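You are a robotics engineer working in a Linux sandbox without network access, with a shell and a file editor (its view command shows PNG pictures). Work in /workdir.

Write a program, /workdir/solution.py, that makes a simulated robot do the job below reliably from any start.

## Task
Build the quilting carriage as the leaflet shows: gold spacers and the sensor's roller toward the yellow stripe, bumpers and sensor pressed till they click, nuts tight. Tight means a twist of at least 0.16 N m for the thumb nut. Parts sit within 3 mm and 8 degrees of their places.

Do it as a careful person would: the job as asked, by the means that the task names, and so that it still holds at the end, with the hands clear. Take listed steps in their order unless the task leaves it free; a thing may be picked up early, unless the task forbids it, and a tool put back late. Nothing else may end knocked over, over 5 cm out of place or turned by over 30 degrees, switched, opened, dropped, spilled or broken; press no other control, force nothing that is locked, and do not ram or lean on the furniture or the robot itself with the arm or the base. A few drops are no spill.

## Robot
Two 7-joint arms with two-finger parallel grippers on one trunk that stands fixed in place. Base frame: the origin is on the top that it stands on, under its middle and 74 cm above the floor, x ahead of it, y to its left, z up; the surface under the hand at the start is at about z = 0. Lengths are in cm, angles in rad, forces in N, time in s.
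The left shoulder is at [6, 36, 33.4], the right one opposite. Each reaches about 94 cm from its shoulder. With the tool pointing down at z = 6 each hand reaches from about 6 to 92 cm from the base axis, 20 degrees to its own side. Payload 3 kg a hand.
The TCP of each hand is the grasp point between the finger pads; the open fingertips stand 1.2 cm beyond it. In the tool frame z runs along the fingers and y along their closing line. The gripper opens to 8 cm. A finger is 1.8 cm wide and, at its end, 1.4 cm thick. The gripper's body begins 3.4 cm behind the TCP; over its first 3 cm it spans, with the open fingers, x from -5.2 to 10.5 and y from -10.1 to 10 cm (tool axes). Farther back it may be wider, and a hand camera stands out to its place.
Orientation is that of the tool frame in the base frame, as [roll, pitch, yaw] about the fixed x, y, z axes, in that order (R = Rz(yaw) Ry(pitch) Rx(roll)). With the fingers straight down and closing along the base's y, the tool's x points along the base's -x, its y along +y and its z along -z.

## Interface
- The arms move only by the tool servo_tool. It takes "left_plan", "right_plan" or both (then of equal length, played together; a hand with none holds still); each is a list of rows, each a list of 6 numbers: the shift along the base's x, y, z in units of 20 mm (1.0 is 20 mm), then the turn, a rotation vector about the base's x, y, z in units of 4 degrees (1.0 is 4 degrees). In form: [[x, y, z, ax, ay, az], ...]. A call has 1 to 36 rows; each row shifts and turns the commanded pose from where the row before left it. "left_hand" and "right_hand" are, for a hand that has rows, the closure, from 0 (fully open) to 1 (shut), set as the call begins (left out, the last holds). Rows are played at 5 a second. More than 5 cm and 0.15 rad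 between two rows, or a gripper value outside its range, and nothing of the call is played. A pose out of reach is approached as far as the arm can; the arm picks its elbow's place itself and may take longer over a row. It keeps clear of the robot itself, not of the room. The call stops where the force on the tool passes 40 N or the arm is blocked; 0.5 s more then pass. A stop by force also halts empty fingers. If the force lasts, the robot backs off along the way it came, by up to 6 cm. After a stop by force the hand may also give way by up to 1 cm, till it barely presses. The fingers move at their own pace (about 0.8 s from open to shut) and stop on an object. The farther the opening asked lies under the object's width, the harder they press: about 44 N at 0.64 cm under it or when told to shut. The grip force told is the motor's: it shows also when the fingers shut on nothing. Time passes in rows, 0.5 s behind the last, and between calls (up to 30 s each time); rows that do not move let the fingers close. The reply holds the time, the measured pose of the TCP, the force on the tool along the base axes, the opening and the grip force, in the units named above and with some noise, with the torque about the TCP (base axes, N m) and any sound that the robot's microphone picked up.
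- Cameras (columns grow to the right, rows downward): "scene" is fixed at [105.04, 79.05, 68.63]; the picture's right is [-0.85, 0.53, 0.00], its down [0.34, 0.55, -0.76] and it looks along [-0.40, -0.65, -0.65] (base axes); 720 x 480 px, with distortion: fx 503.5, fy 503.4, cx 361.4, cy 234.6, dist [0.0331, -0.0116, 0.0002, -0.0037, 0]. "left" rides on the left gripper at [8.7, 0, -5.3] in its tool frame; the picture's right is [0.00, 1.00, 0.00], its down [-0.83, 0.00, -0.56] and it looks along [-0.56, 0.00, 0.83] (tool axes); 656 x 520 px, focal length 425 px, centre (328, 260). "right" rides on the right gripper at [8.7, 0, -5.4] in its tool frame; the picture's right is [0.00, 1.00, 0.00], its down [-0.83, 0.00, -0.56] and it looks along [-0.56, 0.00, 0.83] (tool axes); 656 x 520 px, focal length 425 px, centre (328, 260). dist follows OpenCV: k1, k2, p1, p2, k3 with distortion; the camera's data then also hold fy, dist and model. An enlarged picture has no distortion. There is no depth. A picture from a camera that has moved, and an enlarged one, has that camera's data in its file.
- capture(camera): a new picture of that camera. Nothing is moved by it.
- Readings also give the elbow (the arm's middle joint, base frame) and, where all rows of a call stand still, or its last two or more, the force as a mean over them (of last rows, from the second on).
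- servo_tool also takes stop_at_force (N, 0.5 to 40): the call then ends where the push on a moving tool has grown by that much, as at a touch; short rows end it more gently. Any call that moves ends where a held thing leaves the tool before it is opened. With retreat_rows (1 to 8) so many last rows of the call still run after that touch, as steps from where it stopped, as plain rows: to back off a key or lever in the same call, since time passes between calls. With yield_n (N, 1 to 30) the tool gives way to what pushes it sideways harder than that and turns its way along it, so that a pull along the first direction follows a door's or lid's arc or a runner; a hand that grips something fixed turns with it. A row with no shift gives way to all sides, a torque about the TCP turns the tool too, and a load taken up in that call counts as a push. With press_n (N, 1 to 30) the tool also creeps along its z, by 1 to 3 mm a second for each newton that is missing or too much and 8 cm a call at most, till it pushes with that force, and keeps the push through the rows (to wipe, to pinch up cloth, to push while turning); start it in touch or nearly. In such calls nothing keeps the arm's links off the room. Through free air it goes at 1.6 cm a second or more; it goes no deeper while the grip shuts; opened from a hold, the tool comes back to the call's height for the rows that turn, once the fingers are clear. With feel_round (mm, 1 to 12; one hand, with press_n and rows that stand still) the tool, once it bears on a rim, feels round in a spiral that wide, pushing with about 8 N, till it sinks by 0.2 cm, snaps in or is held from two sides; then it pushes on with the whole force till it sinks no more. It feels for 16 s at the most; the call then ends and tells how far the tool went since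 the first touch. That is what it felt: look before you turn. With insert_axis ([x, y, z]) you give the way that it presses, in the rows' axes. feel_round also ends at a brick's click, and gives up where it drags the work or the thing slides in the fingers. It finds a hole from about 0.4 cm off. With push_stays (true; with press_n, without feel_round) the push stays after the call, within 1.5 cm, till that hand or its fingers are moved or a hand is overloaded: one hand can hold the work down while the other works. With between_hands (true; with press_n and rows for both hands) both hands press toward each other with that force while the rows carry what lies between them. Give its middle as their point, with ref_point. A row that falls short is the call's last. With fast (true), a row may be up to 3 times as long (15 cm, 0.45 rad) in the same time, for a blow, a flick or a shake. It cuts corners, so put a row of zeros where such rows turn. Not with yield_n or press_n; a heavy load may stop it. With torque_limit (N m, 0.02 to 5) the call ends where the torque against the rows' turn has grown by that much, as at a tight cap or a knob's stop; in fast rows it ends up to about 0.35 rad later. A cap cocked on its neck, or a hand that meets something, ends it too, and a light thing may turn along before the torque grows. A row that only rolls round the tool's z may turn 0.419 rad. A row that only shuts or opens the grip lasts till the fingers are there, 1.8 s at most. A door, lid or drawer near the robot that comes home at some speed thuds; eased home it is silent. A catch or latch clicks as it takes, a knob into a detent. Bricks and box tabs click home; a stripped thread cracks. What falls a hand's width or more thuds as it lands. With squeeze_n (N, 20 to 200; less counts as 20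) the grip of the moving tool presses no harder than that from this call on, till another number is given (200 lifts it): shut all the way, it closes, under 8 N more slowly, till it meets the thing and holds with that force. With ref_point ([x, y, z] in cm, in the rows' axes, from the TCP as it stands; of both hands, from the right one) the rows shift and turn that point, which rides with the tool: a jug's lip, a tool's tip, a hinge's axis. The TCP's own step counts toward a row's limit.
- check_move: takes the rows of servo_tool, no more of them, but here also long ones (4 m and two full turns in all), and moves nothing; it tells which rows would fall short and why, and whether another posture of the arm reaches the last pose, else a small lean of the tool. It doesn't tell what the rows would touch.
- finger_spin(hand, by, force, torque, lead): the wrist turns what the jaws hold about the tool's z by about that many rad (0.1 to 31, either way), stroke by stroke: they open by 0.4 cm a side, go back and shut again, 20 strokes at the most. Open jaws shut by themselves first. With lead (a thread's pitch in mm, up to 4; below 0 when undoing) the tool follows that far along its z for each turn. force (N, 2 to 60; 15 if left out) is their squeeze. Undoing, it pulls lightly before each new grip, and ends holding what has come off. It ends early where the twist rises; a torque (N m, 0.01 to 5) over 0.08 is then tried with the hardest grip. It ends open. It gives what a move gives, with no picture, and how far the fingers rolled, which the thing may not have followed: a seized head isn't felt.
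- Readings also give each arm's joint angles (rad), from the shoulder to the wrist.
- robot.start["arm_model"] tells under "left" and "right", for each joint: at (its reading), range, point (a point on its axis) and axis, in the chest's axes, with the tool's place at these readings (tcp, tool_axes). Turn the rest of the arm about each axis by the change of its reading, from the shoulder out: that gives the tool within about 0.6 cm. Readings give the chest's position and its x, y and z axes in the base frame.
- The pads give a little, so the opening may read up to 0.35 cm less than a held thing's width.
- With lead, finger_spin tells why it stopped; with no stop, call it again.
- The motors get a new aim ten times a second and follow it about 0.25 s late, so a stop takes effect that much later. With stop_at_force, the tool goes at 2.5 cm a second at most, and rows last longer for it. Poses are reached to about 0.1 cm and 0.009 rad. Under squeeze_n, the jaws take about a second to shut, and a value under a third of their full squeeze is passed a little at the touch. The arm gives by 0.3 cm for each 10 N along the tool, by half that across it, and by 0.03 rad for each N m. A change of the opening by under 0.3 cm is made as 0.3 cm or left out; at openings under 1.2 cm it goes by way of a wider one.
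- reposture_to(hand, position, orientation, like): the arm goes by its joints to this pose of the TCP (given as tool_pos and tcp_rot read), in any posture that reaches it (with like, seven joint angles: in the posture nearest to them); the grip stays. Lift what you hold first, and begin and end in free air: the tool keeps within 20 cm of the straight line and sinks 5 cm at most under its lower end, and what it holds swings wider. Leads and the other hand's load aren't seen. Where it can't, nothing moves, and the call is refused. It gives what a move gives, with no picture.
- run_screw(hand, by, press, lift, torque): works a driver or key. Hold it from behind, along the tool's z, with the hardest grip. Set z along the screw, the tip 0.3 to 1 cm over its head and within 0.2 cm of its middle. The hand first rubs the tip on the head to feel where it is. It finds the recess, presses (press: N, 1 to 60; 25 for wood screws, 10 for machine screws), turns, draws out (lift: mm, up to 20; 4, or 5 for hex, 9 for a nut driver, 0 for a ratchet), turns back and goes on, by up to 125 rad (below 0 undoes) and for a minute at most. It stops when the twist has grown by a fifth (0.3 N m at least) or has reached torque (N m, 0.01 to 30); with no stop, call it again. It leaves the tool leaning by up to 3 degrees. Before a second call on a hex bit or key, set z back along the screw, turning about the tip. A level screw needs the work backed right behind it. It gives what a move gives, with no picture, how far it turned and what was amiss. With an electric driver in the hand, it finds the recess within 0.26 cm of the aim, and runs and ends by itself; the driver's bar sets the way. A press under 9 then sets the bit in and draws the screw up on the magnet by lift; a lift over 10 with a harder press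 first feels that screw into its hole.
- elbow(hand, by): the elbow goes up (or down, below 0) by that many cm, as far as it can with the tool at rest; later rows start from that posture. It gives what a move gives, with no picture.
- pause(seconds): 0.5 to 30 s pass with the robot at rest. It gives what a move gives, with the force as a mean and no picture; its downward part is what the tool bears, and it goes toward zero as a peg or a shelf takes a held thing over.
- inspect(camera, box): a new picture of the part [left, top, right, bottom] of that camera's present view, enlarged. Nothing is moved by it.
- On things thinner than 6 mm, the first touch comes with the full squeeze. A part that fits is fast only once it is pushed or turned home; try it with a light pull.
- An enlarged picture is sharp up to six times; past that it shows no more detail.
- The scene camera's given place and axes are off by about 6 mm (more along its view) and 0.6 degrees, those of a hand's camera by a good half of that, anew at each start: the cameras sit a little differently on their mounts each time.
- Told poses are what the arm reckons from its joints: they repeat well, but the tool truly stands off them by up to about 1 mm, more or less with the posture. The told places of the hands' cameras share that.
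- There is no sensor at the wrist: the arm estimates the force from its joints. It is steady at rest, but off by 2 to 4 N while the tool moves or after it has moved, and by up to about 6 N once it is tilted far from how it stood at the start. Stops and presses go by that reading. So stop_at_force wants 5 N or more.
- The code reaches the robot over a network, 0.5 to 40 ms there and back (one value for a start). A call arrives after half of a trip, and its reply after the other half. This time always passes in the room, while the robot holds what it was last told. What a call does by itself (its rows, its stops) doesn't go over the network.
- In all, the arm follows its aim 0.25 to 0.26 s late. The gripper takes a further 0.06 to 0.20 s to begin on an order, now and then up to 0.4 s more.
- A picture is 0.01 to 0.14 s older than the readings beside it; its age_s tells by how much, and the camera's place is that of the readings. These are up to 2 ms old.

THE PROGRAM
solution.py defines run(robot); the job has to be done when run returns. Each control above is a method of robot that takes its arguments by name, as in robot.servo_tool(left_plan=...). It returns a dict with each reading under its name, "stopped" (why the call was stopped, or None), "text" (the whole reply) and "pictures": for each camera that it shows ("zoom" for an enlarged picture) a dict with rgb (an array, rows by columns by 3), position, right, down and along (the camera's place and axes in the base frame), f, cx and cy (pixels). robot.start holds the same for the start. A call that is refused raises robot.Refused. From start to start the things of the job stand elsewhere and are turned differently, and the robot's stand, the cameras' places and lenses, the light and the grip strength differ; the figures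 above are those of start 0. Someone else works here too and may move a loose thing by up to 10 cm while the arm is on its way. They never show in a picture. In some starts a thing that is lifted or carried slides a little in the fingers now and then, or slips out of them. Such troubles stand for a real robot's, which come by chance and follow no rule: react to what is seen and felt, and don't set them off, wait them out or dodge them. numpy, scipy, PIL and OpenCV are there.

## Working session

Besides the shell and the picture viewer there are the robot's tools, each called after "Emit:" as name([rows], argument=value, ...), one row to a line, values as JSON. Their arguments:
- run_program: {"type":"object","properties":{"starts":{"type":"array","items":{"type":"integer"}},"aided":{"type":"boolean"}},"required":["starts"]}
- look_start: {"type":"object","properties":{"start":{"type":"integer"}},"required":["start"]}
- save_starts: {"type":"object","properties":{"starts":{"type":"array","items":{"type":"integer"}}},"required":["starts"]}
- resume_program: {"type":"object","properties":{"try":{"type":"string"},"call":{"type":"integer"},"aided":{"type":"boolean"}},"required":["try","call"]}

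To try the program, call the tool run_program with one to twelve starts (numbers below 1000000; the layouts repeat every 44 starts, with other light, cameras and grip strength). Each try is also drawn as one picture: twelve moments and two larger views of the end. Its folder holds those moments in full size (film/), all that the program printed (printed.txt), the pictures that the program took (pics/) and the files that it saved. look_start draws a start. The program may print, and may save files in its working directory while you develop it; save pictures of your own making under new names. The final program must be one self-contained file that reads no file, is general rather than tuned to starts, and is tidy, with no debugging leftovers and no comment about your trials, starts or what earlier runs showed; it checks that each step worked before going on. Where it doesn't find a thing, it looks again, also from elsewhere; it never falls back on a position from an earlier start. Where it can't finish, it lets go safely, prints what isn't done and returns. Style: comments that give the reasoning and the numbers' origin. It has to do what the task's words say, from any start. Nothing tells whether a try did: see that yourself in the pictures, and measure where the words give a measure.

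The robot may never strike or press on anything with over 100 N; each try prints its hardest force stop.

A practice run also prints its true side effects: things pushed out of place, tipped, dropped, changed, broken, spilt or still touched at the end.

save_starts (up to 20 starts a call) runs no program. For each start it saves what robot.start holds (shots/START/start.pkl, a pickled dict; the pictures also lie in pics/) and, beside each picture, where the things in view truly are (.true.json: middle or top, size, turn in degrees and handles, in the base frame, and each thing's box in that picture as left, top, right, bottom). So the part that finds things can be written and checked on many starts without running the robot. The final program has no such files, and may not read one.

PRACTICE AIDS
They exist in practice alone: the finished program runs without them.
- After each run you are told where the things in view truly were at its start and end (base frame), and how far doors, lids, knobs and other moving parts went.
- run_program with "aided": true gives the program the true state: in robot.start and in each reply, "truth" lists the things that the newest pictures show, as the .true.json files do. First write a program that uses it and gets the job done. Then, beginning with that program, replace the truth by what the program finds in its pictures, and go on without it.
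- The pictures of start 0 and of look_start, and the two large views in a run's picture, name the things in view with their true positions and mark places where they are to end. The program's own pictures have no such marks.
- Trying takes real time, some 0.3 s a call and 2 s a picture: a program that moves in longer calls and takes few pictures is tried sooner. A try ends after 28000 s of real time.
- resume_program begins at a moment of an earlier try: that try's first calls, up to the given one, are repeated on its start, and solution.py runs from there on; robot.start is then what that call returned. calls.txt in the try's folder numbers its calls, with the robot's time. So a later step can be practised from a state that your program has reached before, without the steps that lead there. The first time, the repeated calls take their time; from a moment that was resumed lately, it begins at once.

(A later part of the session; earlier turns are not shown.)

Emit:
run_program(starts=[48,50,52,59,71,72,81,82,87,104,125,315])

```text
start 48: the program ran to its end; ended at 1559 s after 803 calls; force stops 0; side effects: none; picture: runs/043_start48/film.png
truly, at the start (base frame, cm): carriage plate middle [57.1, 13.1, 2.5], turned 88.0 degrees; hexagonal spacer middle [43.2, 8.6, 0.6], turned -114.0 degrees; steel washer middle [64.4, 34.5, 2.2], turned 90.0 degrees; grooved wheel middle [50.4, -20.0, 1.6], turned 87.0 degrees; hexagonal spacer middle [59.5, -32.1, 0.6], turned -67.0 degrees; grooved wheel middle [57.5, -20.7, 1.6], turned -89.0 degrees; steel washer middle [58.8, 34.5, 2.2], turned 90.0 degrees; round spacer middle [56.3, -27.3, 0.6], turned 7.0 degrees; steel washer middle [53.2, 34.5, 2.2], turned 90.0 degrees; grooved wheel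 middle [42.5, -21.1, 1.3], turned -110.0 degrees; round spacer middle [72.7, -3.5, 0.6], turned 105.0 degrees; grooved wheel middle [71.7, 10.5, 0.8], turned -39.0 degrees; steel washer middle [47.6, 34.5, 2.2], turned 90.0 degrees; thumb nut middle [42.6, 52.1, 0.8], turned 153.0 degrees; stitch sensor middle [50.9, 47.3, 2.2], turned 90.0 degrees; thumb nut middle [58.8, 40.3, 2.0], turned 90.0 degrees
truly, at the end (base frame, cm): carriage plate middle [56.0, 13.4, 2.5], turned 88.0 degrees; steel washer middle [61.8, 20.7, 4.0], turned 90.0 degrees; grooved wheel middle [50.8, 21.1, 3.0], turned 90.0 degrees; grooved wheel middle [61.3, 5.7, 3.0], turned -93.0 degrees; steel washer middle [61.3, 5.7, 4.0], turned 87.0 degrees; steel washer middle [50.8, 21.1, 4.0], turned 90.0 degrees; grooved wheel middle [50.3, 6.1, 3.0], turned -113.0 degrees; grooved wheel middle [61.8, 20.7, 3.0], turned -38.0 degrees; steel washer middle [50.3, 6.1, 4.0], turned 97.0 degrees; thumb nut middle [50.8, 21.1, 5.0], turned -134.0 degrees; stitch sensor middle [57.1, 13.4, 2.0], turned 88.0 degrees; thumb nut middle [61.8, 20.7, 5.0], turned 90.0 degrees; thumb nut middle [61.2, 5.7, 5.0], turned 179.0 degrees; rubber bumper middle [55.6, 1.8, 1.6], turned 75.0 degrees; thumb nut middle [50.3, 6.1, 5.0], turned -16.0 degrees; rubber bumper middle [56.5, 25.0, 1.6], turned 136.0 degrees
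fitted: sensor at (0, 0) on the plate
fitted: bumper at (0, -11.6) on the plate
fitted: bumper at (0, 11.6) on the plate
fitted: gold spacer at (5.5, 7.5) on the plate
fitted: gold spacer at (5.5, -7.5) on the plate
trouble: a round spacer has been moved
fitted: round spacer at (-5.5, 7.5) on the plate
fitted: round spacer at (-5.5, -7.5) on the plate
fitted: wheel at (5.5, 7.5) on the plate
fitted: wheel at (5.5, -7.5) on the plate
fitted: wheel at (-5.5, 7.5) on the plate
fitted: wheel at (-5.5, -7.5) on the plate
fitted: washer at (5.5, 7.5) on the plate
fitted: washer at (5.5, -7.5) on the plate
fitted: washer at (-5.5, 7.5) on the plate
fitted: washer at (-5.5, -7.5) on the plate
fitted: thumb nut at (5.5, 7.5) on the plate
trouble: a thumb nut did not go onto its stud
fitted: thumb nut at (5.5, -7.5) on the plate
fitted: thumb nut at (-5.5, 7.5) on the plate
fitted: thumb nut at (-5.5, -7.5) on the plate
the carriage is built

start 50: the program ran to its end; ended at 1509 s after 764 calls; force stops 0; side effects: none; picture: runs/043_start50/film.png
truly, at the start (base frame, cm): carriage plate middle [56.6, 12.4, 2.5], turned 93.0 degrees; hexagonal spacer middle [41.8, 10.1, 0.6], turned 105.0 degrees; steel washer middle [64.4, 34.5, 2.2], turned 90.0 degrees; grooved wheel middle [50.1, -21.0, 1.6], turned 92.0 degrees; hexagonal spacer middle [73.8, 19.2, 0.6], turned -119.0 degrees; grooved wheel middle [70.8, 3.9, 0.8], turned -125.0 degrees; steel washer middle [58.8, 34.5, 2.2], turned 90.0 degrees; round spacer middle [71.9, -6.1, 0.6], turned -177.0 degrees; steel washer middle [53.2, 34.5, 2.2], turned 90.0 degrees; grooved wheel middle [67.7, -15.8, 1.3], turned -82.0 degrees; round spacer middle [72.2, 13.4, 0.6], turned 71.0 degrees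; grooved wheel middle [65.5, -25.0, 1.3], turned -58.0 degrees; steel washer middle [47.6, 34.5, 2.2], turned 90.0 degrees; thumb nut middle [69.0, 35.4, 0.8], turned 109.0 degrees; stitch sensor middle [50.9, 47.3, 2.2], turned 90.0 degrees; thumb nut middle [58.8, 40.3, 2.0], turned 90.0 degrees
truly, at the end (base frame, cm): carriage plate middle [56.0, 12.5, 2.5], turned 92.0 degrees; steel washer middle [61.2, 20.2, 4.0], turned 66.0 degrees; grooved wheel middle [50.2, 19.8, 3.0], turned 93.0 degrees; grooved wheel middle [61.2, 20.2, 3.0], turned -122.0 degrees; steel washer middle [61.8, 5.3, 4.0], turned 88.0 degrees; steel washer middle [50.2, 19.8, 4.0], turned 92.0 degrees; grooved wheel middle [61.8, 5.3, 3.0], turned -85.0 degrees; grooved wheel middle [50.8, 4.8, 3.0], turned -63.0 degrees; steel washer middle [50.8, 4.8, 4.0], turned 90.0 degrees; thumb nut middle [61.2, 20.2, 5.0], turned 88.0 degrees; stitch sensor middle [57.1, 12.6, 2.0], turned 92.0 degrees; thumb nut middle [61.8, 5.2, 5.0], turned -135.0 degrees; thumb nut middle [50.2, 19.8, 5.0], turned -150.0 degrees; rubber bumper middle [55.5, 24.1, 1.6], turned 89.0 degrees; thumb nut middle [50.8, 4.8, 5.0], turned -76.0 degrees; rubber bumper middle [56.4, 0.9, 1.6], turned 137.0 degrees
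fitted: sensor at (0, 0) on the plate
fitted: bumper at (0, -11.6) on the plate
fitted: bumper at (0, 11.6) on the plate
fitted: gold spacer at (5.5, 7.5) on the plate
fitted: gold spacer at (5.5, -7.5) on the plate
fitted: round spacer at (-5.5, 7.5) on the plate
fitted: round spacer at (-5.5, -7.5) on the plate
fitted: wheel at (5.5, 7.5) on the plate
fitted: wheel at (5.5, -7.5) on the plate
fitted: wheel at (-5.5, 7.5) on the plate
fitted: wheel at (-5.5, -7.5) on the plate
fitted: washer at (5.5, 7.5) on the plate
fitted: washer at (5.5, -7.5) on the plate
fitted: washer at (-5.5, 7.5) on the plate
fitted: washer at (-5.5, -7.5) on the plate
fitted: thumb nut at (5.5, 7.5) on the plate
trouble: a thumb nut did not go onto its stud
fitted: thumb nut at (5.5, -7.5) on the plate
fitted: thumb nut at (-5.5, 7.5) on the plate
fitted: thumb nut at (-5.5, -7.5) on the plate
the carriage is built

start 52: the program ran to its end; ended at 1596 s after 828 calls; force stops 0; side effects: none; picture: runs/043_start52/film.png
truly, at the start (base frame, cm): carriage plate middle [57.5, 12.9, 2.5], turned 85.0 degrees; hexagonal spacer middle [72.6, -30.5, 0.6], turned 96.0 degrees; steel washer middle [64.4, 34.5, 2.2], turned 90.0 degrees; grooved wheel middle [51.0, -21.0, 1.6], turned 90.0 degrees; hexagonal spacer middle [61.8, -22.9, 1.4], turned 83.0 degrees; grooved wheel middle [59.6, -14.9, 1.6], turned 142.0 degrees; steel washer middle [58.8, 34.5, 2.2], turned 90.0 degrees; round spacer middle [71.8, -18.3, 0.6], turned -10.0 degrees; steel washer middle [53.2, 34.5, 2.2], turned 90.0 degrees; grooved wheel middle [71.3, 7.9, 0.8], turned -2.0 degrees; round spacer middle [42.6, 6.0, 0.6], turned -102.0 degrees; grooved wheel middle [72.1, -9.7,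 0.8], turned -29.0 degrees; steel washer middle [47.6, 34.5, 2.2], turned 90.0 degrees; thumb nut middle [43.4, 45.7, 1.3], turned -56.0 degrees; stitch sensor middle [50.9, 47.3, 2.2], turned 90.0 degrees; thumb nut middle [58.8, 40.3, 2.0], turned 90.0 degrees
truly, at the end (base frame, cm): carriage plate middle [56.8, 13.0, 2.5], turned 85.0 degrees; steel washer middle [62.9, 20.0, 4.0], turned 89.0 degrees; grooved wheel middle [50.7, 6.1, 3.0], turned 91.0 degrees; grooved wheel middle [52.0, 21.0, 3.0], turned 131.0 degrees; steel washer middle [61.6, 5.1, 4.0], turned 91.0 degrees; steel washer middle [52.0, 21.0, 4.0], turned 86.0 degrees; grooved wheel middle [62.9, 20.0, 3.0], turned -1.0 degrees; grooved wheel middle [61.6, 5.1, 3.0], turned -29.0 degrees; steel washer middle [50.6, 6.1, 4.0], turned 91.0 degrees; thumb nut middle [52.0, 21.0, 5.0], turned -41.0 degrees; stitch sensor middle [57.9, 12.9, 2.0], turned 84.0 degrees; thumb nut middle [62.9, 20.0, 5.0], turned 75.0 degrees; thumb nut middle [61.6, 5.1, 5.0], turned -151.0 degrees; rubber bumper middle [55.8, 1.5, 1.6], turned 93.0 degrees; thumb nut middle [50.6, 6.0, 5.0], turned 161.0 degrees; rubber bumper middle [57.8, 24.6, 1.6], turned 135.0 degrees
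fitted: sensor at (0, 0) on the plate
trouble: a bumper has been moved
fitted: bumper at (0, -11.6) on the plate
fitted: bumper at (0, 11.6) on the plate
fitted: gold spacer at (5.5, 7.5) on the plate
fitted: gold spacer at (5.5, -7.5) on the plate
fitted: round spacer at (-5.5, 7.5) on the plate
fitted: round spacer at (-5.5, -7.5) on the plate
fitted: wheel at (5.5, 7.5) on the plate
fitted: wheel at (5.5, -7.5) on the plate
fitted: wheel at (-5.5, 7.5) on the plate
fitted: wheel at (-5.5, -7.5) on the plate
fitted: washer at (5.5, 7.5) on the plate
fitted: washer at (5.5, -7.5) on the plate
fitted: washer at (-5.5, 7.5) on the plate
fitted: washer at (-5.5, -7.5) on the plate
fitted: thumb nut at (5.5, 7.5) on the plate
fitted: thumb nut at (5.5, -7.5) on the plate
fitted: thumb nut at (-5.5, 7.5) on the plate
fitted: thumb nut at (-5.5, -7.5) on the plate
the carriage is built

start 59: the program ran to its end; ended at 1577 s after 802 calls; force stops 1, the hardest at 40 N; side effects: none; picture: runs/043_start59/film.png
truly, at the start (base frame, cm): carriage plate middle [56.0, 14.0, 2.5], turned 90.0 degrees; hexagonal spacer middle [39.2, -12.0, 0.6], turned 147.0 degrees; steel washer middle [64.4, 34.5, 2.2], turned 90.0 degrees; grooved wheel middle [51.0, -21.0, 1.6], turned 90.0 degrees; hexagonal spacer middle [43.0, 14.5, 0.6], turned 1.0 degrees; grooved wheel middle [49.2, -13.9, 1.6], turned 128.0 degrees; steel washer middle [58.8, 34.5, 2.2], turned 90.0 degrees; round spacer middle [41.9, 22.4, 0.6], turned 4.0 degrees; steel washer middle [53.2, 34.5, 2.2], turned 90.0 degrees; grooved wheel middle [72.1, -6.2, 0.8], turned -6.0 degrees; round spacer middle [74.0, 7.4, 0.6], turned 149.0 degrees; grooved wheel middle [63.0, -31.7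, 0.8], turned 46.0 degrees; steel washer middle [47.6, 34.5, 2.2], turned 90.0 degrees; thumb nut middle [70.1, 55.1, 0.8], turned 74.0 degrees; stitch sensor middle [50.9, 47.3, 2.2], turned 90.0 degrees; thumb nut middle [58.8, 40.3, 2.0], turned 90.0 degrees
truly, at the end (base frame, cm): carriage plate middle [54.8, 14.3, 2.5], turned 90.0 degrees; steel washer middle [60.2, 6.9, 4.0], turned 93.0 degrees; grooved wheel middle [49.4, 21.9, 3.0], turned 90.0 degrees; grooved wheel middle [60.2, 6.8, 3.0], turned 127.0 degrees; steel washer middle [49.4, 21.9, 4.0], turned 95.0 degrees; grooved wheel middle [60.3, 21.8, 3.0], turned 9.0 degrees; grooved wheel middle [49.2, 6.9, 3.0], turned 45.0 degrees; steel washer middle [49.2, 6.9, 4.0], turned 90.0 degrees; thumb nut middle [49.2, 6.9, 5.0], turned 162.0 degrees; stitch sensor middle [55.9, 14.3, 2.0], turned 89.0 degrees; thumb nut middle [60.3, 21.8, 5.0], turned 76.0 degrees; thumb nut middle [60.2, 6.8, 5.0], turned -151.0 degrees; rubber bumper middle [54.9, 25.9, 1.6], turned -91.0 degrees; thumb nut middle [49.3, 21.9, 5.0], turned -110.0 degrees; rubber bumper middle [54.7, 2.7, 1.6], turned 105.0 degrees; nut rack board middle [56.0, 41.5, 1.2], turned 90.0 degrees
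fitted: sensor at (0, 0) on the plate
fitted: bumper at (0, -11.6) on the plate
fitted: bumper at (0, 11.6) on the plate
fitted: gold spacer at (5.5, 7.5) on the plate
fitted: gold spacer at (5.5, -7.5) on the plate
fitted: round spacer at (-5.5, 7.5) on the plate
fitted: round spacer at (-5.5, -7.5) on the plate
fitted: wheel at (5.5, 7.5) on the plate
fitted: wheel at (5.5, -7.5) on the plate
fitted: wheel at (-5.5, 7.5) on the plate
fitted: wheel at (-5.5, -7.5) on the plate
fitted: washer at (5.5, 7.5) on the plate
fitted: washer at (5.5, -7.5) on the plate
fitted: washer at (-5.5, 7.5) on the plate
fitted: washer at (-5.5, -7.5) on the plate
fitted: thumb nut at (5.5, 7.5) on the plate
fitted: thumb nut at (5.5, -7.5) on the plate
fitted: thumb nut at (-5.5, 7.5) on the plate
fitted: thumb nut at (-5.5, -7.5) on the plate
the carriage is built

start 71: the program ran to its end; ended at 1464 s after 698 calls; force stops 0; side effects: none; picture: runs/043_start71/film.png
truly, at the start (base frame, cm): carriage plate middle [56.6, 12.4, 2.5], turned 87.0 degrees; hexagonal spacer middle [72.4, -4.4, 0.6], turned -21.0 degrees; steel washer middle [64.4, 34.5, 2.2], turned 90.0 degrees; grooved wheel middle [51.0, -21.0, 1.6], turned 90.0 degrees; hexagonal spacer middle [72.9, -16.5, 0.6], turned 152.0 degrees; grooved wheel middle [43.4, -29.7, 0.8], turned -30.0 degrees; steel washer middle [58.8, 34.5, 2.2], turned 90.0 degrees; round spacer middle [68.8, 17.3, 0.6], turned -88.0 degrees; steel washer middle [53.2, 34.5, 2.2], turned 90.0 degrees; grooved wheel middle [70.7, 5.9, 0.8], turned 111.0 degrees; round spacer middle [44.0, 7.5, 0.6], turned 30.0 degrees; grooved wheel middle [59.3, -12.6, 1.6], turned 33.0 degrees; steel washer middle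 [47.6, 34.5, 2.2], turned 90.0 degrees; thumb nut middle [64.3, 54.3, 0.8], turned 41.0 degrees; stitch sensor middle [50.9, 47.3, 2.2], turned 90.0 degrees; thumb nut middle [58.8, 40.3, 2.0], turned 90.0 degrees
truly, at the end (base frame, cm): carriage plate middle [55.6, 12.5, 2.5], turned 86.0 degrees; grooved wheel middle [50.6, 20.4, 3.0], turned 90.0 degrees; grooved wheel middle [49.6, 5.4, 3.0], turned -31.0 degrees; steel washer middle [60.5, 4.7, 4.0], turned 90.0 degrees; grooved wheel middle [61.5, 19.7, 3.0], turned 110.0 degrees; grooved wheel middle [60.5, 4.7, 3.0], turned 33.0 degrees; steel washer middle [49.6, 5.4, 4.0], turned 89.0 degrees; thumb nut middle [49.6, 5.4, 5.0], turned 134.0 degrees; stitch sensor middle [56.7, 12.5, 2.0], turned 86.0 degrees; thumb nut middle [61.6, 19.6, 5.0], turned 119.0 degrees; thumb nut middle [60.6, 4.7, 5.0], turned -151.0 degrees; rubber bumper middle [56.3, 24.1, 1.6], turned 106.0 degrees; thumb nut middle [50.6, 20.4, 5.0], turned -60.0 degrees; rubber bumper middle [54.8, 1.0, 1.6], turned 152.0 degrees; nut rack board middle [56.0, 41.4, 1.2], turned 90.0 degrees; yellow t-shirt middle [17.9, 72.2, -0.1], its own corners (two of the hem, then the upper outer ends) [[41.0, 55.8, 0.2], [41.0, 89.2, 0.2], [6.6, 90.4, -8.7], [6.4, 47.3, 0.3]], the middle of its top edge [-2.4, 72.5, 0.2], 100% lying open
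fitted: sensor at (0, 0) on the plate
fitted: bumper at (0, -11.6) on the plate
fitted: bumper at (0, 11.6) on the plate
fitted: gold spacer at (5.5, 7.5) on the plate
fitted: gold spacer at (5.5, -7.5) on the plate
fitted: round spacer at (-5.5, 7.5) on the plate
fitted: round spacer at (-5.5, -7.5) on the plate
fitted: wheel at (5.5, 7.5) on the plate
fitted: wheel at (5.5, -7.5) on the plate
fitted: wheel at (-5.5, 7.5) on the plate
fitted: wheel at (-5.5, -7.5) on the plate
fitted: washer at (5.5, 7.5) on the plate
fitted: washer at (5.5, -7.5) on the plate
fitted: washer at (-5.5, 7.5) on the plate
fitted: washer at (-5.5, -7.5) on the plate
fitted: thumb nut at (5.5, 7.5) on the plate
fitted: thumb nut at (5.5, -7.5) on the plate
fitted: thumb nut at (-5.5, 7.5) on the plate
fitted: thumb nut at (-5.5, -7.5) on the plate
the carriage is built

start 72: the program ran to its end; ended at 1516 s after 766 calls; force stops 1, the hardest at 40 N; side effects: none; picture: runs/043_start72/film.png
truly, at the start (base frame, cm): carriage plate middle [56.0, 14.0, 2.5], turned 90.0 degrees; hexagonal spacer middle [73.4, 19.2, 0.6], turned 66.0 degrees; steel washer middle [64.4, 34.5, 2.2], turned 90.0 degrees; grooved wheel middle [53.3, -21.8, 1.6], turned 93.0 degrees; hexagonal spacer middle [72.4, -3.4, 0.6], turned 98.0 degrees; grooved wheel middle [71.8, 12.8, 0.8], turned -140.0 degrees; steel washer middle [58.8, 34.5, 2.2], turned 90.0 degrees; round spacer middle [61.7, -5.2, 1.4], turned -27.0 degrees; steel washer middle [53.2, 34.5, 2.2], turned 90.0 degrees; grooved wheel middle [60.6, -17.9, 1.6], turned -146.0 degrees; round spacer middle [43.4, 15.6, 0.6], turned -58.0 degrees; grooved wheel middle [43.2, 3.9, 0.8], turned -70.0 degrees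; steel washer middle [47.6, 34.5, 2.2], turned 90.0 degrees; thumb nut middle [48.2, 53.1, 0.8], turned 128.0 degrees; stitch sensor middle [50.9, 47.3, 2.2], turned 90.0 degrees; thumb nut middle [58.8, 40.3, 2.0], turned 90.0 degrees
truly, at the end (base frame, cm): carriage plate middle [55.2, 14.2, 2.5], turned 89.0 degrees; steel washer middle [60.6, 6.7, 4.0], turned 89.0 degrees; grooved wheel middle [49.7, 6.8, 3.0], turned 93.0 degrees; grooved wheel middle [60.8, 21.6, 3.0], turned -140.0 degrees; steel washer middle [60.8, 21.7, 4.0], turned 89.0 degrees; steel washer middle [49.6, 6.8, 4.0], turned 93.0 degrees; grooved wheel middle [49.8, 21.8, 3.0], turned -147.0 degrees; grooved wheel middle [60.7, 6.7, 3.0], turned -86.0 degrees; steel washer middle [49.8, 21.7, 4.0], turned 90.0 degrees; thumb nut middle [60.8, 21.6, 5.0], turned -127.0 degrees; stitch sensor middle [56.3, 14.2, 2.0], turned 89.0 degrees; thumb nut middle [49.8, 21.7, 5.0], turned -166.0 degrees; thumb nut middle [60.6, 6.6, 5.0], turned 74.0 degrees; rubber bumper middle [55.1, 2.6, 1.6], turned 91.0 degrees; thumb nut middle [49.6, 6.7, 5.0], turned -122.0 degrees; rubber bumper middle [55.3, 25.8, 1.6], turned 97.0 degrees
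fitted: sensor at (0, 0) on the plate
fitted: bumper at (0, -11.6) on the plate
fitted: bumper at (0, 11.6) on the plate
fitted: gold spacer at (5.5, 7.5) on the plate
fitted: gold spacer at (5.5, -7.5) on the plate
fitted: round spacer at (-5.5, 7.5) on the plate
fitted: round spacer at (-5.5, -7.5) on the plate
fitted: wheel at (5.5, 7.5) on the plate
fitted: wheel at (5.5, -7.5) on the plate
fitted: wheel at (-5.5, 7.5) on the plate
fitted: wheel at (-5.5, -7.5) on the plate
fitted: washer at (5.5, 7.5) on the plate
fitted: washer at (5.5, -7.5) on the plate
fitted: washer at (-5.5, 7.5) on the plate
fitted: washer at (-5.5, -7.5) on the plate
fitted: thumb nut at (5.5, 7.5) on the plate
trouble: a thumb nut has been moved
fitted: thumb nut at (5.5, -7.5) on the plate
fitted: thumb nut at (-5.5, 7.5) on the plate
fitted: thumb nut at (-5.5, -7.5) on the plate
the carriage is built

start 81: the program ran to its end; ended at 1473 s after 746 calls; force stops 0; side effects: none; picture: runs/043_start81/film.png
truly, at the start (base frame, cm): carriage plate middle [55.5, 14.2, 2.5], turned 93.0 degrees; hexagonal spacer middle [67.1, -28.8, 0.6], turned -125.0 degrees; steel washer middle [64.4, 34.5, 2.2], turned 90.0 degrees; grooved wheel middle [51.0, -21.0, 1.6], turned 90.0 degrees; hexagonal spacer middle [53.6, -31.1, 0.6], turned -15.0 degrees; grooved wheel middle [72.0, 1.4, 0.8], turned -4.0 degrees; steel washer middle [58.8, 34.5, 2.2], turned 90.0 degrees; round spacer middle [41.8, -15.1, 0.6], turned 44.0 degrees; steel washer middle [53.2, 34.5, 2.2], turned 90.0 degrees; grooved wheel middle [69.2, -20.1, 1.3], turned 149.0 degrees; round spacer middle [43.8, 3.8, 0.6], turned -85.0 degrees; grooved wheel middle [33.9, -24.5, 0.8], turned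 -89.0 degrees; steel washer middle [47.6, 34.5, 2.2], turned 90.0 degrees; thumb nut middle [70.3, 25.1, 0.8], turned 153.0 degrees; stitch sensor middle [50.9, 47.3, 2.2], turned 90.0 degrees; thumb nut middle [58.8, 40.3, 2.0], turned 90.0 degrees
truly, at the end (base frame, cm): carriage plate middle [54.6, 14.4, 2.5], turned 92.0 degrees; steel washer middle [60.3, 7.1, 4.0], turned 89.0 degrees; grooved wheel middle [48.9, 21.7, 3.0], turned 90.0 degrees; grooved wheel middle [59.8, 22.0, 3.0], turned -2.0 degrees; steel washer middle [59.8, 22.1, 4.0], turned 88.0 degrees; steel washer middle [49.3, 6.7, 4.0], turned 90.0 degrees; grooved wheel middle [60.3, 7.1, 3.0], turned 149.0 degrees; grooved wheel middle [49.3, 6.7, 3.0], turned -90.0 degrees; steel washer middle [48.9, 21.7, 4.0], turned 90.0 degrees; thumb nut middle [60.3, 7.0, 5.0], turned -74.0 degrees; stitch sensor middle [55.7, 14.4, 2.0], turned 92.0 degrees; thumb nut middle [49.3, 6.7, 5.0], turned 73.0 degrees; thumb nut middle [48.8, 21.7, 5.0], turned 62.0 degrees; rubber bumper middle [54.9, 2.8, 1.6], turned 134.0 degrees; thumb nut middle [59.8, 22.0, 5.0], turned -20.0 degrees; rubber bumper middle [54.2, 26.0, 1.6], turned 121.0 degrees
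fitted: sensor at (0, 0) on the plate
fitted: bumper at (0, -11.6) on the plate
fitted: bumper at (0, 11.6) on the plate
fitted: gold spacer at (5.5, 7.5) on the plate
fitted: gold spacer at (5.5, -7.5) on the plate
fitted: round spacer at (-5.5, 7.5) on the plate
fitted: round spacer at (-5.5, -7.5) on the plate
fitted: wheel at (5.5, 7.5) on the plate
fitted: wheel at (5.5, -7.5) on the plate
fitted: wheel at (-5.5, 7.5) on the plate
fitted: wheel at (-5.5, -7.5) on the plate
fitted: washer at (5.5, 7.5) on the plate
fitted: washer at (5.5, -7.5) on the plate
fitted: washer at (-5.5, 7.5) on the plate
fitted: washer at (-5.5, -7.5) on the plate
fitted: thumb nut at (5.5, 7.5) on the plate
fitted: thumb nut at (5.5, -7.5) on the plate
fitted: thumb nut at (-5.5, 7.5) on the plate
fitted: thumb nut at (-5.5, -7.5) on the plate
the carriage is built

start 82: the program ran to its end; ended at 1470 s after 720 calls; force stops 0; side effects: none; picture: runs/043_start82/film.png
truly, at the start (base frame, cm): carriage plate middle [55.5, 13.5, 2.5], turned 89.0 degrees; hexagonal spacer middle [71.7, 11.4, 0.6], turned -108.0 degrees; steel washer middle [64.4, 34.5, 2.2], turned 90.0 degrees; grooved wheel middle [51.0, -21.0, 1.6], turned 90.0 degrees; hexagonal spacer middle [74.8, 18.4, 0.6], turned 81.0 degrees; grooved wheel middle [51.7, -30.2, 0.8], turned 15.0 degrees; steel washer middle [58.8, 34.5, 2.2], turned 90.0 degrees; round spacer middle [42.1, 7.9, 0.6], turned 160.0 degrees; steel washer middle [53.2, 34.5, 2.2], turned 90.0 degrees; grooved wheel middle [48.1, -13.3, 1.6], turned 100.0 degrees; round spacer middle [70.4, -1.6, 0.6], turned 129.0 degrees; grooved wheel middle [72.2, -8.2, 0.8], turned 79.0 degrees; steel washer middle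 [47.6, 34.5, 2.2], turned 90.0 degrees; thumb nut middle [43.1, 41.5, 0.8], turned 26.0 degrees; stitch sensor middle [50.9, 47.3, 2.2], turned 90.0 degrees; thumb nut middle [58.8, 40.3, 2.0], turned 90.0 degrees
truly, at the end (base frame, cm): carriage plate middle [54.7, 13.7, 2.5], turned 89.0 degrees; steel washer middle [60.1, 6.1, 4.0], turned 107.0 degrees; grooved wheel middle [49.4, 21.3, 3.0], turned 88.0 degrees; grooved wheel middle [49.0, 6.3, 3.0], turned 15.0 degrees; steel washer middle [60.3, 21.1, 4.0], turned 94.0 degrees; steel washer middle [49.0, 6.4, 4.0], turned 90.0 degrees; grooved wheel middle [60.1, 6.1, 3.0], turned 100.0 degrees; grooved wheel middle [60.3, 21.0, 3.0], turned 94.0 degrees; steel washer middle [49.4, 21.3, 4.0], turned 84.0 degrees; thumb nut middle [49.4, 21.3, 5.0], turned 22.0 degrees; stitch sensor middle [55.8, 13.7, 2.0], turned 89.0 degrees; thumb nut middle [49.1, 6.3, 5.0], turned -163.0 degrees; thumb nut middle [60.1, 6.1, 5.0], turned -136.0 degrees; rubber bumper middle [55.0, 25.3, 1.6], turned 122.0 degrees; thumb nut middle [60.4, 21.1, 5.0], turned 45.0 degrees; rubber bumper middle [54.5, 2.1, 1.6], turned 138.0 degrees
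fitted: sensor at (0, 0) on the plate
fitted: bumper at (0, -11.6) on the plate
fitted: bumper at (0, 11.6) on the plate
fitted: gold spacer at (5.5, 7.5) on the plate
fitted: gold spacer at (5.5, -7.5) on the plate
fitted: round spacer at (-5.5, 7.5) on the plate
fitted: round spacer at (-5.5, -7.5) on the plate
fitted: wheel at (5.5, 7.5) on the plate
fitted: wheel at (5.5, -7.5) on the plate
fitted: wheel at (-5.5, 7.5) on the plate
fitted: wheel at (-5.5, -7.5) on the plate
fitted: washer at (5.5, 7.5) on the plate
fitted: washer at (5.5, -7.5) on the plate
fitted: washer at (-5.5, 7.5) on the plate
fitted: washer at (-5.5, -7.5) on the plate
fitted: thumb nut at (5.5, 7.5) on the plate
fitted: thumb nut at (5.5, -7.5) on the plate
fitted: thumb nut at (-5.5, 7.5) on the plate
fitted: thumb nut at (-5.5, -7.5) on the plate
the carriage is built

start 87: the program ran to its end; ended at 1365 s after 1024 calls; force stops 0; side effects: carriage bumper1 on the floor; picture: runs/043_start87/film.png
truly, at the start (base frame, cm): carriage plate middle [56.0, 14.6, 2.5], turned 98.0 degrees; hexagonal spacer middle [70.8, 9.8, 0.6], turned -89.0 degrees; steel washer middle [64.4, 34.5, 2.2], turned 90.0 degrees; grooved wheel middle [51.0, -21.0, 1.6], turned 90.0 degrees; hexagonal spacer middle [40.8, -1.5, 0.6], turned 66.0 degrees; grooved wheel middle [40.4, -28.6, 0.8], turned -96.0 degrees; steel washer middle [58.8, 34.5, 2.2], turned 90.0 degrees; round spacer middle [47.0, -32.6, 0.6], turned 98.0 degrees; steel washer middle [53.2, 34.5, 2.2], turned 90.0 degrees; grooved wheel middle [71.9, -4.6, 0.8], turned 133.0 degrees; round spacer middle [50.4, -8.0, 1.4], turned -93.0 degrees; grooved wheel middle [68.5, -19.4, 1.4], turned -2.0 degrees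; steel washer middle [47.6, 34.5, 2.2], turned 90.0 degrees; thumb nut middle [41.1, 51.1, 0.8], turned 46.0 degrees; stitch sensor middle [50.9, 47.3, 2.2], turned 90.0 degrees; thumb nut middle [58.8, 40.3, 2.0], turned 90.0 degrees
truly, at the end (base frame, cm): carriage plate middle [55.9, 14.7, 2.5], turned 98.0 degrees; hexagonal spacer middle [70.8, 9.8, 0.6], turned -89.0 degrees; steel washer middle [64.4, 34.6, 2.2], turned 90.0 degrees; grooved wheel middle [51.0, -21.0, 1.6], turned 90.0 degrees; hexagonal spacer middle [40.8, -1.5, 0.6], turned 66.0 degrees; grooved wheel middle [40.4, -28.6, 0.8], turned -96.0 degrees; steel washer middle [58.8, 34.6, 2.2], turned 90.0 degrees; round spacer middle [47.0, -32.6, 0.6], turned 98.0 degrees; steel washer middle [53.2, 34.6, 2.2], turned 90.0 degrees; grooved wheel middle [71.9, -4.6, 0.8], turned 133.0 degrees; round spacer middle [50.4, -8.0, 1.4], turned -93.0 degrees; grooved wheel middle [68.5, -19.4, 1.4], turned -2.0 degrees; steel washer middle [47.6, 34.6, 2.2], turned 90.0 degrees; thumb nut middle [41.1, 51.1, 0.8], turned 46.0 degrees; stitch sensor middle [57.0, 14.8, 2.0], turned 98.0 degrees; thumb nut middle [58.8, 40.4, 2.0], turned 90.0 degrees
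fitted: sensor at (0, 0) on the plate
trouble: a part slipped out of the fingers
fitted: bumper at (0, -11.6) on the plate
trouble: no bumper is to be seen
trouble: no bumper is to be seen
trouble: no bumper is to be seen
trouble: no bumper is to be seen
trouble: no bumper is to be seen
trouble: no bumper is to be seen
trouble: no bumper is to be seen
trouble: no bumper is to be seen
trouble: no bumper is to be seen
trouble: no bumper is to be seen
not done: bumper at (0, 11.6) on the plate; gold spacer at (5.5, 7.5) on the plate; gold spacer at (5.5, -7.5) on the plate; round spacer at (-5.5, 7.5) on the plate; round spacer at (-5.5, -7.5) on the plate; wheel at (5.5, 7.5) on the plate; wheel at (5.5, -7.5) on the plate; wheel at (-5.5, 7.5) on the plate; wheel at (-5.5, -7.5) on the plate; washer at (5.5, 7.5) on the plate; washer at (5.5, -7.5) on the plate; washer at (-5.5, 7.5) on the plate; washer at (-5.5, -7.5) on the plate; thumb nut at (5.5, 7.5) on the plate; thumb nut at (5.5, -7.5) on the plate; thumb nut at (-5.5, 7.5) on the plate; thumb nut at (-5.5, -7.5) on the plate

start 104: the program ran to its end; ended at 1670 s after 768 calls; force stops 0; side effects: none; picture: runs/043_start104/film.png
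truly, at the start (base frame, cm): carriage plate middle [41.9, -1.8, 2.5], turned 50.0 degrees; hexagonal spacer middle [9.7, -11.8, 0.6], turned -85.0 degrees; steel washer middle [62.9, 7.1, 2.2], turned 45.0 degrees; grooved wheel middle [14.1, -22.6, 1.6], turned 45.0 degrees; hexagonal spacer middle [55.8, -12.4, 0.6], turned 67.0 degrees; grooved wheel middle [22.3, -1.8, 0.8], turned 145.0 degrees; steel washer middle [58.9, 11.1, 2.2], turned 45.0 degrees; round spacer middle [46.2, -21.0, 0.6], turned 142.0 degrees; steel washer middle [54.9, 15.0, 2.2], turned 45.0 degrees; grooved wheel middle [34.6, -31.7, 0.8], turned -54.0 degrees; round spacer middle [27.0, -29.6, 1.4], turned 151.0 degrees; grooved wheel middle [28.4, -19.7, 1.6], turned 163.0 degrees; steel washer middle [51.0, 19.0, 2.2], turned 45.0 degrees; thumb nut middle [56.2, 33.4, 0.8], turned -141.0 degrees; stitch sensor middle [62.4, 25.7, 2.2], turned 45.0 degrees; thumb nut middle [63.0, 15.2, 2.0], turned 45.0 degrees
truly, at the end (base frame, cm): carriage plate middle [41.3, -1.2, 2.5], turned 48.0 degrees; steel washer middle [40.4, -10.4, 4.0], turned 31.0 degrees; grooved wheel middle [32.2, -3.2, 3.0], turned 47.0 degrees; grooved wheel middle [50.3, 0.8, 3.0], turned 147.0 degrees; steel washer middle [50.3, 0.8, 4.0], turned 46.0 degrees; steel washer middle [32.2, -3.2, 4.0], turned 40.0 degrees; grooved wheel middle [42.1, 8.0, 3.0], turned -55.0 degrees; grooved wheel middle [40.4, -10.5, 3.0], turned 162.0 degrees; steel washer middle [42.1, 8.0, 4.0], turned 39.0 degrees; thumb nut middle [32.2, -3.1, 5.0], turned -162.0 degrees; stitch sensor middle [42.1, -1.9, 2.0], turned 49.0 degrees; thumb nut middle [40.4, -10.5, 5.0], turned 90.0 degrees; thumb nut middle [42.2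, 8.1, 5.0], turned 15.0 degrees; rubber bumper middle [49.0, 7.4, 1.6], turned 57.0 degrees; thumb nut middle [50.4, 0.7, 5.0], turned -77.0 degrees; rubber bumper middle [33.6, -9.9, 1.6], turned -91.0 degrees
fitted: sensor at (0, 0) on the plate
trouble: there is no way to the place for setting a part down
trouble: there is no way to the place for setting a part down
fitted: bumper at (0, -11.6) on the plate
fitted: bumper at (0, 11.6) on the plate
fitted: gold spacer at (5.5, 7.5) on the plate
fitted: gold spacer at (5.5, -7.5) on the plate
fitted: round spacer at (-5.5, 7.5) on the plate
fitted: round spacer at (-5.5, -7.5) on the plate
fitted: wheel at (5.5, 7.5) on the plate
fitted: wheel at (5.5, -7.5) on the plate
fitted: wheel at (-5.5, 7.5) on the plate
fitted: wheel at (-5.5, -7.5) on the plate
fitted: washer at (5.5, 7.5) on the plate
fitted: washer at (5.5, -7.5) on the plate
fitted: washer at (-5.5, 7.5) on the plate
fitted: washer at (-5.5, -7.5) on the plate
fitted: thumb nut at (5.5, 7.5) on the plate
fitted: thumb nut at (5.5, -7.5) on the plate
fitted: thumb nut at (-5.5, 7.5) on the plate
fitted: thumb nut at (-5.5, -7.5) on the plate
the carriage is built

start 125: the program ran to its end; ended at 1586 s after 791 calls; force stops 0; side effects: none; picture: runs/043_start125/film.png
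truly, at the start (base frame, cm): carriage plate middle [55.5, 14.2, 2.5], turned 93.0 degrees; hexagonal spacer middle [67.1, -28.8, 0.6], turned -125.0 degrees; steel washer middle [64.4, 34.5, 2.2], turned 90.0 degrees; grooved wheel middle [51.0, -21.0, 1.6], turned 90.0 degrees; hexagonal spacer middle [53.6, -31.1, 0.6], turned -15.0 degrees; grooved wheel middle [72.0, 1.4, 0.8], turned -4.0 degrees; steel washer middle [58.8, 34.5, 2.2], turned 90.0 degrees; round spacer middle [41.8, -15.1, 0.6], turned 44.0 degrees; steel washer middle [53.2, 34.5, 2.2], turned 90.0 degrees; grooved wheel middle [69.2, -20.1, 1.3], turned 149.0 degrees; round spacer middle [43.8, 3.8, 0.6], turned -85.0 degrees; grooved wheel middle [33.9, -24.5, 0.8], turned -89.0 degrees; steel washer middle [47.6, 34.5, 2.2], turned 90.0 degrees; thumb nut middle [70.3, 25.1, 0.8], turned 153.0 degrees; stitch sensor middle [50.9, 47.3, 2.2], turned 90.0 degrees; thumb nut middle [58.8, 40.3, 2.0], turned 90.0 degrees
truly, at the end (base frame, cm): carriage plate middle [55.1, 14.5, 2.5], turned 92.0 degrees; steel washer middle [60.9, 7.2, 4.0], turned 96.0 degrees; grooved wheel middle [60.9, 7.2, 3.0], turned 90.0 degrees; grooved wheel middle [60.4, 22.2, 3.0], turned -4.0 degrees; steel washer middle [60.4, 22.2, 4.0], turned 90.0 degrees; steel washer middle [49.9, 6.9, 4.0], turned 90.0 degrees; grooved wheel middle [49.9, 6.9, 3.0], turned 157.0 degrees; grooved wheel middle [49.4, 21.8, 3.0], turned -90.0 degrees; steel washer middle [49.4, 21.8, 4.0], turned 84.0 degrees; thumb nut middle [60.4, 22.2, 5.0], turned 152.0 degrees; stitch sensor middle [56.2, 14.5, 2.0], turned 92.0 degrees; thumb nut middle [60.8, 7.2, 5.0], turned 119.0 degrees; thumb nut middle [49.4, 21.8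, 5.0], turned 164.0 degrees; rubber bumper middle [55.5, 2.9, 1.6], turned 149.0 degrees; thumb nut middle [49.9, 6.8, 5.0], turned -36.0 degrees; rubber bumper middle [54.7, 26.1, 1.6], turned 123.0 degrees
fitted: sensor at (0, 0) on the plate
fitted: bumper at (0, -11.6) on the plate
fitted: bumper at (0, 11.6) on the plate
fitted: gold spacer at (5.5, 7.5) on the plate
fitted: gold spacer at (5.5, -7.5) on the plate
fitted: round spacer at (-5.5, 7.5) on the plate
fitted: round spacer at (-5.5, -7.5) on the plate
fitted: wheel at (5.5, 7.5) on the plate
trouble: a wheel has been moved
fitted: wheel at (5.5, -7.5) on the plate
fitted: wheel at (-5.5, 7.5) on the plate
fitted: wheel at (-5.5, -7.5) on the plate
fitted: washer at (5.5, 7.5) on the plate
fitted: washer at (5.5, -7.5) on the plate
fitted: washer at (-5.5, 7.5) on the plate
fitted: washer at (-5.5, -7.5) on the plate
fitted: thumb nut at (5.5, 7.5) on the plate
fitted: thumb nut at (5.5, -7.5) on the plate
fitted: thumb nut at (-5.5, 7.5) on the plate
fitted: thumb nut at (-5.5, -7.5) on the plate
the carriage is built

start 315: the program ran to its end; ended at 1580 s after 863 calls; force stops 2, the hardest at 40 N; side effects: none; picture: runs/043_start315/film.png
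truly, at the start (base frame, cm): carriage plate middle [56.0, 14.0, 2.5], turned 90.0 degrees; hexagonal spacer middle [42.2, 5.0, 0.6], turned 153.0 degrees; steel washer middle [64.4, 34.5, 2.2], turned 90.0 degrees; grooved wheel middle [51.0, -21.0, 1.6], turned 90.0 degrees; hexagonal spacer middle [71.3, 13.5, 0.6], turned 57.0 degrees; grooved wheel middle [32.2, -10.5, 0.8], turned 154.0 degrees; steel washer middle [58.8, 34.5, 2.2], turned 90.0 degrees; round spacer middle [41.8, 16.9, 0.6], turned -50.0 degrees; steel washer middle [53.2, 34.5, 2.2], turned 90.0 degrees; grooved wheel middle [71.8, -3.5, 0.8], turned 148.0 degrees; round spacer middle [40.0, 9.9, 0.6], turned 134.0 degrees; grooved wheel middle [67.8, -12.6, 1.6], turned 133.0 degrees; steel washer middle [47.6, 34.5, 2.2], turned 90.0 degrees; thumb nut middle [42.1, 33.8, 0.8], turned 137.0 degrees; stitch sensor middle [50.9, 47.3, 2.2], turned 90.0 degrees; thumb nut middle [58.8, 40.3, 2.0], turned 90.0 degrees
truly, at the end (base frame, cm): carriage plate middle [55.4, 14.1, 2.5], turned 89.0 degrees; steel washer middle [60.8, 6.6, 4.0], turned 87.0 degrees; grooved wheel middle [49.8, 6.7, 3.0], turned 89.0 degrees; grooved wheel middle [50.0, 21.7, 3.0], turned 167.0 degrees; steel washer middle [60.9, 21.6, 4.0], turned 81.0 degrees; steel washer middle [49.8, 6.7, 4.0], turned 89.0 degrees; grooved wheel middle [60.9, 21.6, 3.0], turned 148.0 degrees; grooved wheel middle [60.8, 6.6, 3.0], turned 132.0 degrees; steel washer middle [50.0, 21.7, 4.0], turned 93.0 degrees; thumb nut middle [60.8, 6.6, 5.0], turned -74.0 degrees; stitch sensor middle [56.5, 14.1, 2.0], turned 89.0 degrees; thumb nut middle [60.9, 21.6, 5.0], turned 74.0 degrees; thumb nut middle [49.9, 21.7, 5.0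], turned -147.0 degrees; rubber bumper middle [55.5, 25.7, 1.6], turned 135.0 degrees; thumb nut middle [49.8, 6.7, 5.0], turned 31.0 degrees; rubber bumper middle [55.2, 2.5, 1.6], turned 119.0 degrees
fitted: sensor at (0, 0) on the plate
fitted: bumper at (0, -11.6) on the plate
trouble: a bumper's stem missed the holder's hole
fitted: bumper at (0, 11.6) on the plate
fitted: gold spacer at (5.5, 7.5) on the plate
trouble: a gold spacer has been moved
fitted: gold spacer at (5.5, -7.5) on the plate
fitted: round spacer at (-5.5, 7.5) on the plate
fitted: round spacer at (-5.5, -7.5) on the plate
fitted: wheel at (5.5, 7.5) on the plate
fitted: wheel at (5.5, -7.5) on the plate
fitted: wheel at (-5.5, 7.5) on the plate
fitted: wheel at (-5.5, -7.5) on the plate
fitted: washer at (5.5, 7.5) on the plate
fitted: washer at (5.5, -7.5) on the plate
fitted: washer at (-5.5, 7.5) on the plate
fitted: washer at (-5.5, -7.5) on the plate
fitted: thumb nut at (5.5, 7.5) on the plate
fitted: thumb nut at (5.5, -7.5) on the plate
fitted: thumb nut at (-5.5, 7.5) on the plate
fitted: thumb nut at (-5.5, -7.5) on the plate
the carriage is built
```

View /workdir/runs/043_start87/film.png

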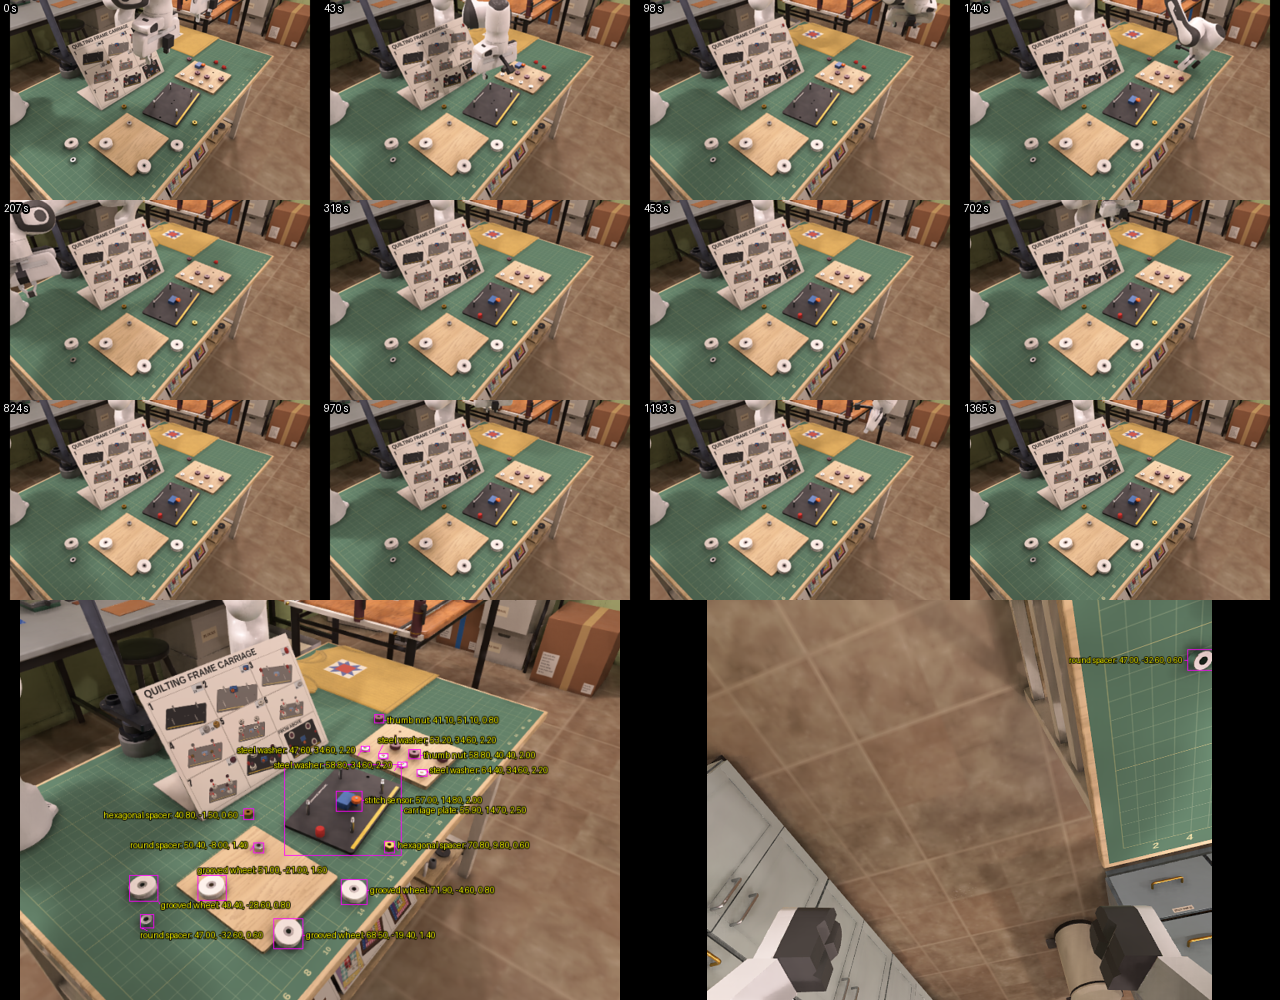

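```bash
cd /workdir && sed -n 95,175p runs/043_start87/calls.txt | cut -c1-100 | paste - - - ; ls runs/043_start87/pics | sed -n 40,120p | grep png | tr '\n' ' '; grep -H -E "^(leaflet|survey|plan)" runs/*_start43/log.txt | cut -c1-330 | head -12
```

```text
95 127.3 s servo_tool	96 128.4 s servo_tool	97 128.4 s inspect
98 128.5 s check_move	99 132.4 s servo_tool	100 132.4 s inspect
101 133.6 s check_move	102 134.9 s servo_tool	103 134.9 s check_move
104 134.9 s inspect	105 136.4 s servo_tool	106 137.3 s servo_tool
107 139.0 s servo_tool	108 140.1 s servo_tool	109 141.4 s servo_tool
110 142.8 s servo_tool	111 142.8 s check_move	112 146.1 s servo_tool
113 149.2 s servo_tool	114 150.1 s servo_tool	115 151.4 s servo_tool
116 152.6 s servo_tool	117 152.6 s check_move	118 153.9 s servo_tool
119 153.9 s inspect	120 154.4 s check_move	121 160.8 s servo_tool
122 160.8 s check_move	123 160.8 s inspect	124 162.2 s servo_tool
125 163.1 s servo_tool	126 164.8 s servo_tool	127 165.9 s servo_tool
128 167.2 s servo_tool	129 168.6 s servo_tool	130 168.6 s check_move
131 172.5 s servo_tool	132 172.6 s check_move	133 176.3 s servo_tool
134 176.3 s capture	135 177.1 s check_move	136 181.4 s servo_tool
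137 181.4 s capture	138 181.5 s check_move	139 183.6 s servo_tool
140 183.6 s capture	141 183.7 s check_move	142 186.2 s servo_tool
143 186.2 s capture	144 186.3 s check_move	145 188.4 s servo_tool
146 188.4 s capture	147 188.5 s check_move	148 191.2 s servo_tool
149 191.2 s capture	150 191.2 s check_move	151 193.4 s servo_tool
152 193.4 s capture	153 193.4 s check_move	154 196.2 s servo_tool
155 196.2 s capture	156 196.3 s check_move	157 203.0 s servo_tool
158 203.0 s capture	159 203.5 s check_move	160 206.8 s servo_tool
161 208.3 s elbow	162 208.3 s capture	163 208.4 s check_move
164 215.1 s servo_tool	165 215.2 s capture	166 215.2 s check_move
167 217.9 s servo_tool	168 218.0 s check_move	169 222.0 s servo_tool
170 222.0 s capture	171 228.0 s check_move	172 231.9 s servo_tool
173 231.9 s check_move	174 236.1 s servo_tool	175 236.1 s inspect
065_left.png 068_left.png 072_left.png 078_right.png 085_left.png 089_zoom.png 094_zoom.png 1003_zoom.png 1006_left.png 1009_left.png 1012_left.png 1015_left.png 1018_left.png 1024_left.png 1027_left.png 1030_left.png 1035_right.png 1038_right.png 1043_left.png 1046_left.png 1049_left.png 1052_left.png 1055_left.png 1058_left.png 105_zoom.png 1062_left.png 1065_left.png 1068_left.png 1071_left.png 1076_right.png 1079_right.png 1082_zoom.png 115_zoom.png 119_zoom.png 123_zoom.png 140_zoom.png 145_zoom.png 157_left.png 160_left.png 164_left.png 167_left.png runs/030_start43/log.txt:leaflet 1.79 [35.96 12.18  0.  ] -3.7
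runs/030_start43/log.txt:survey [('sens', 0.7, [50.0, 47.0]), ('bump', 0.98, [61.0, 56.0]), ('bump', 0.98, [55.0, 58.0]), ('gold', 0.86, [71.0, 10.0]), ('gold', 0.72, [17.0, 53.0]), ('gold', 0.36, [40.0, 57.0]), ('gold', 0.32, [52.0, 47.0]), ('roun', 0.85, [50.0, -8.0]), ('roun', 0.82, [47.0, -33.0]), ('roun', 0.55, [41.0, -1.0]
runs/030_start43/log.txt:plan left [49.8  47.36  2.68] -1 0.0 5.6 0.21  None 163
runs/030_start43/log.txt:plan left [60.06 56.05  1.78] 0 30.0 3.2 0.28  (array([63.67, 61.19,  1.83]), -60, 30.0, 90, None) 242
runs/030_start43/log.txt:plan left [63.73 61.15  1.8 ] 120 46.0 3.2 0.33  (array([64.21, 47.87,  2.9 ]), -75, -38.0, 6, array([64.36, 47.31,  1.19])) 265
runs/030_start43/log.txt:plan left [64.35 47.33  2.68] -75 0.0 3.2 0.21  None 312
runs/030_start43/log.txt:plan left [55.25 58.32  1.81] 34 46.0 3.2 0.52  (array([64.21, 47.88,  2.9 ]), -75, -38.0, 6, array([64.36, 47.31,  1.19])) 356
runs/030_start43/log.txt:plan left [64.4  47.29  2.68] -75 0.0 3.2 0.21  None 404
runs/030_start43/log.txt:plan left [70.77  9.87  1.46] -119 0.0 3.2 0.51  None 436
runs/030_start43/log.txt:leaflet 1.66 [35.88 12.73  0.  ] -3.7
runs/030_start43/log.txt:survey [('gold', 0.65, [40.0, -2.0]), ('gold', 0.37, [16.0, 53.0]), ('gold', 0.34, [40.0, 57.0]), ('roun', 0.82, [50.0, -8.0]), ('roun', 0.81, [47.0, -32.0]), ('roun', 0.41, [23.0, -8.0]), ('roun', 0.38, [33.0, -9.0]), ('whee', 0.97, [68.0, -19.0]), ('whee', 0.96, [40.0, -28.0]), ('whee', 0.96, [51.0, -2
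runs/030_start43/log.txt:plan right [40.64 -1.41  1.67] -24 15.0 3.2 0.25  (array([ 57.76, -11.2 ,   2.52]), -30, 15.0, 0, None) 560
```

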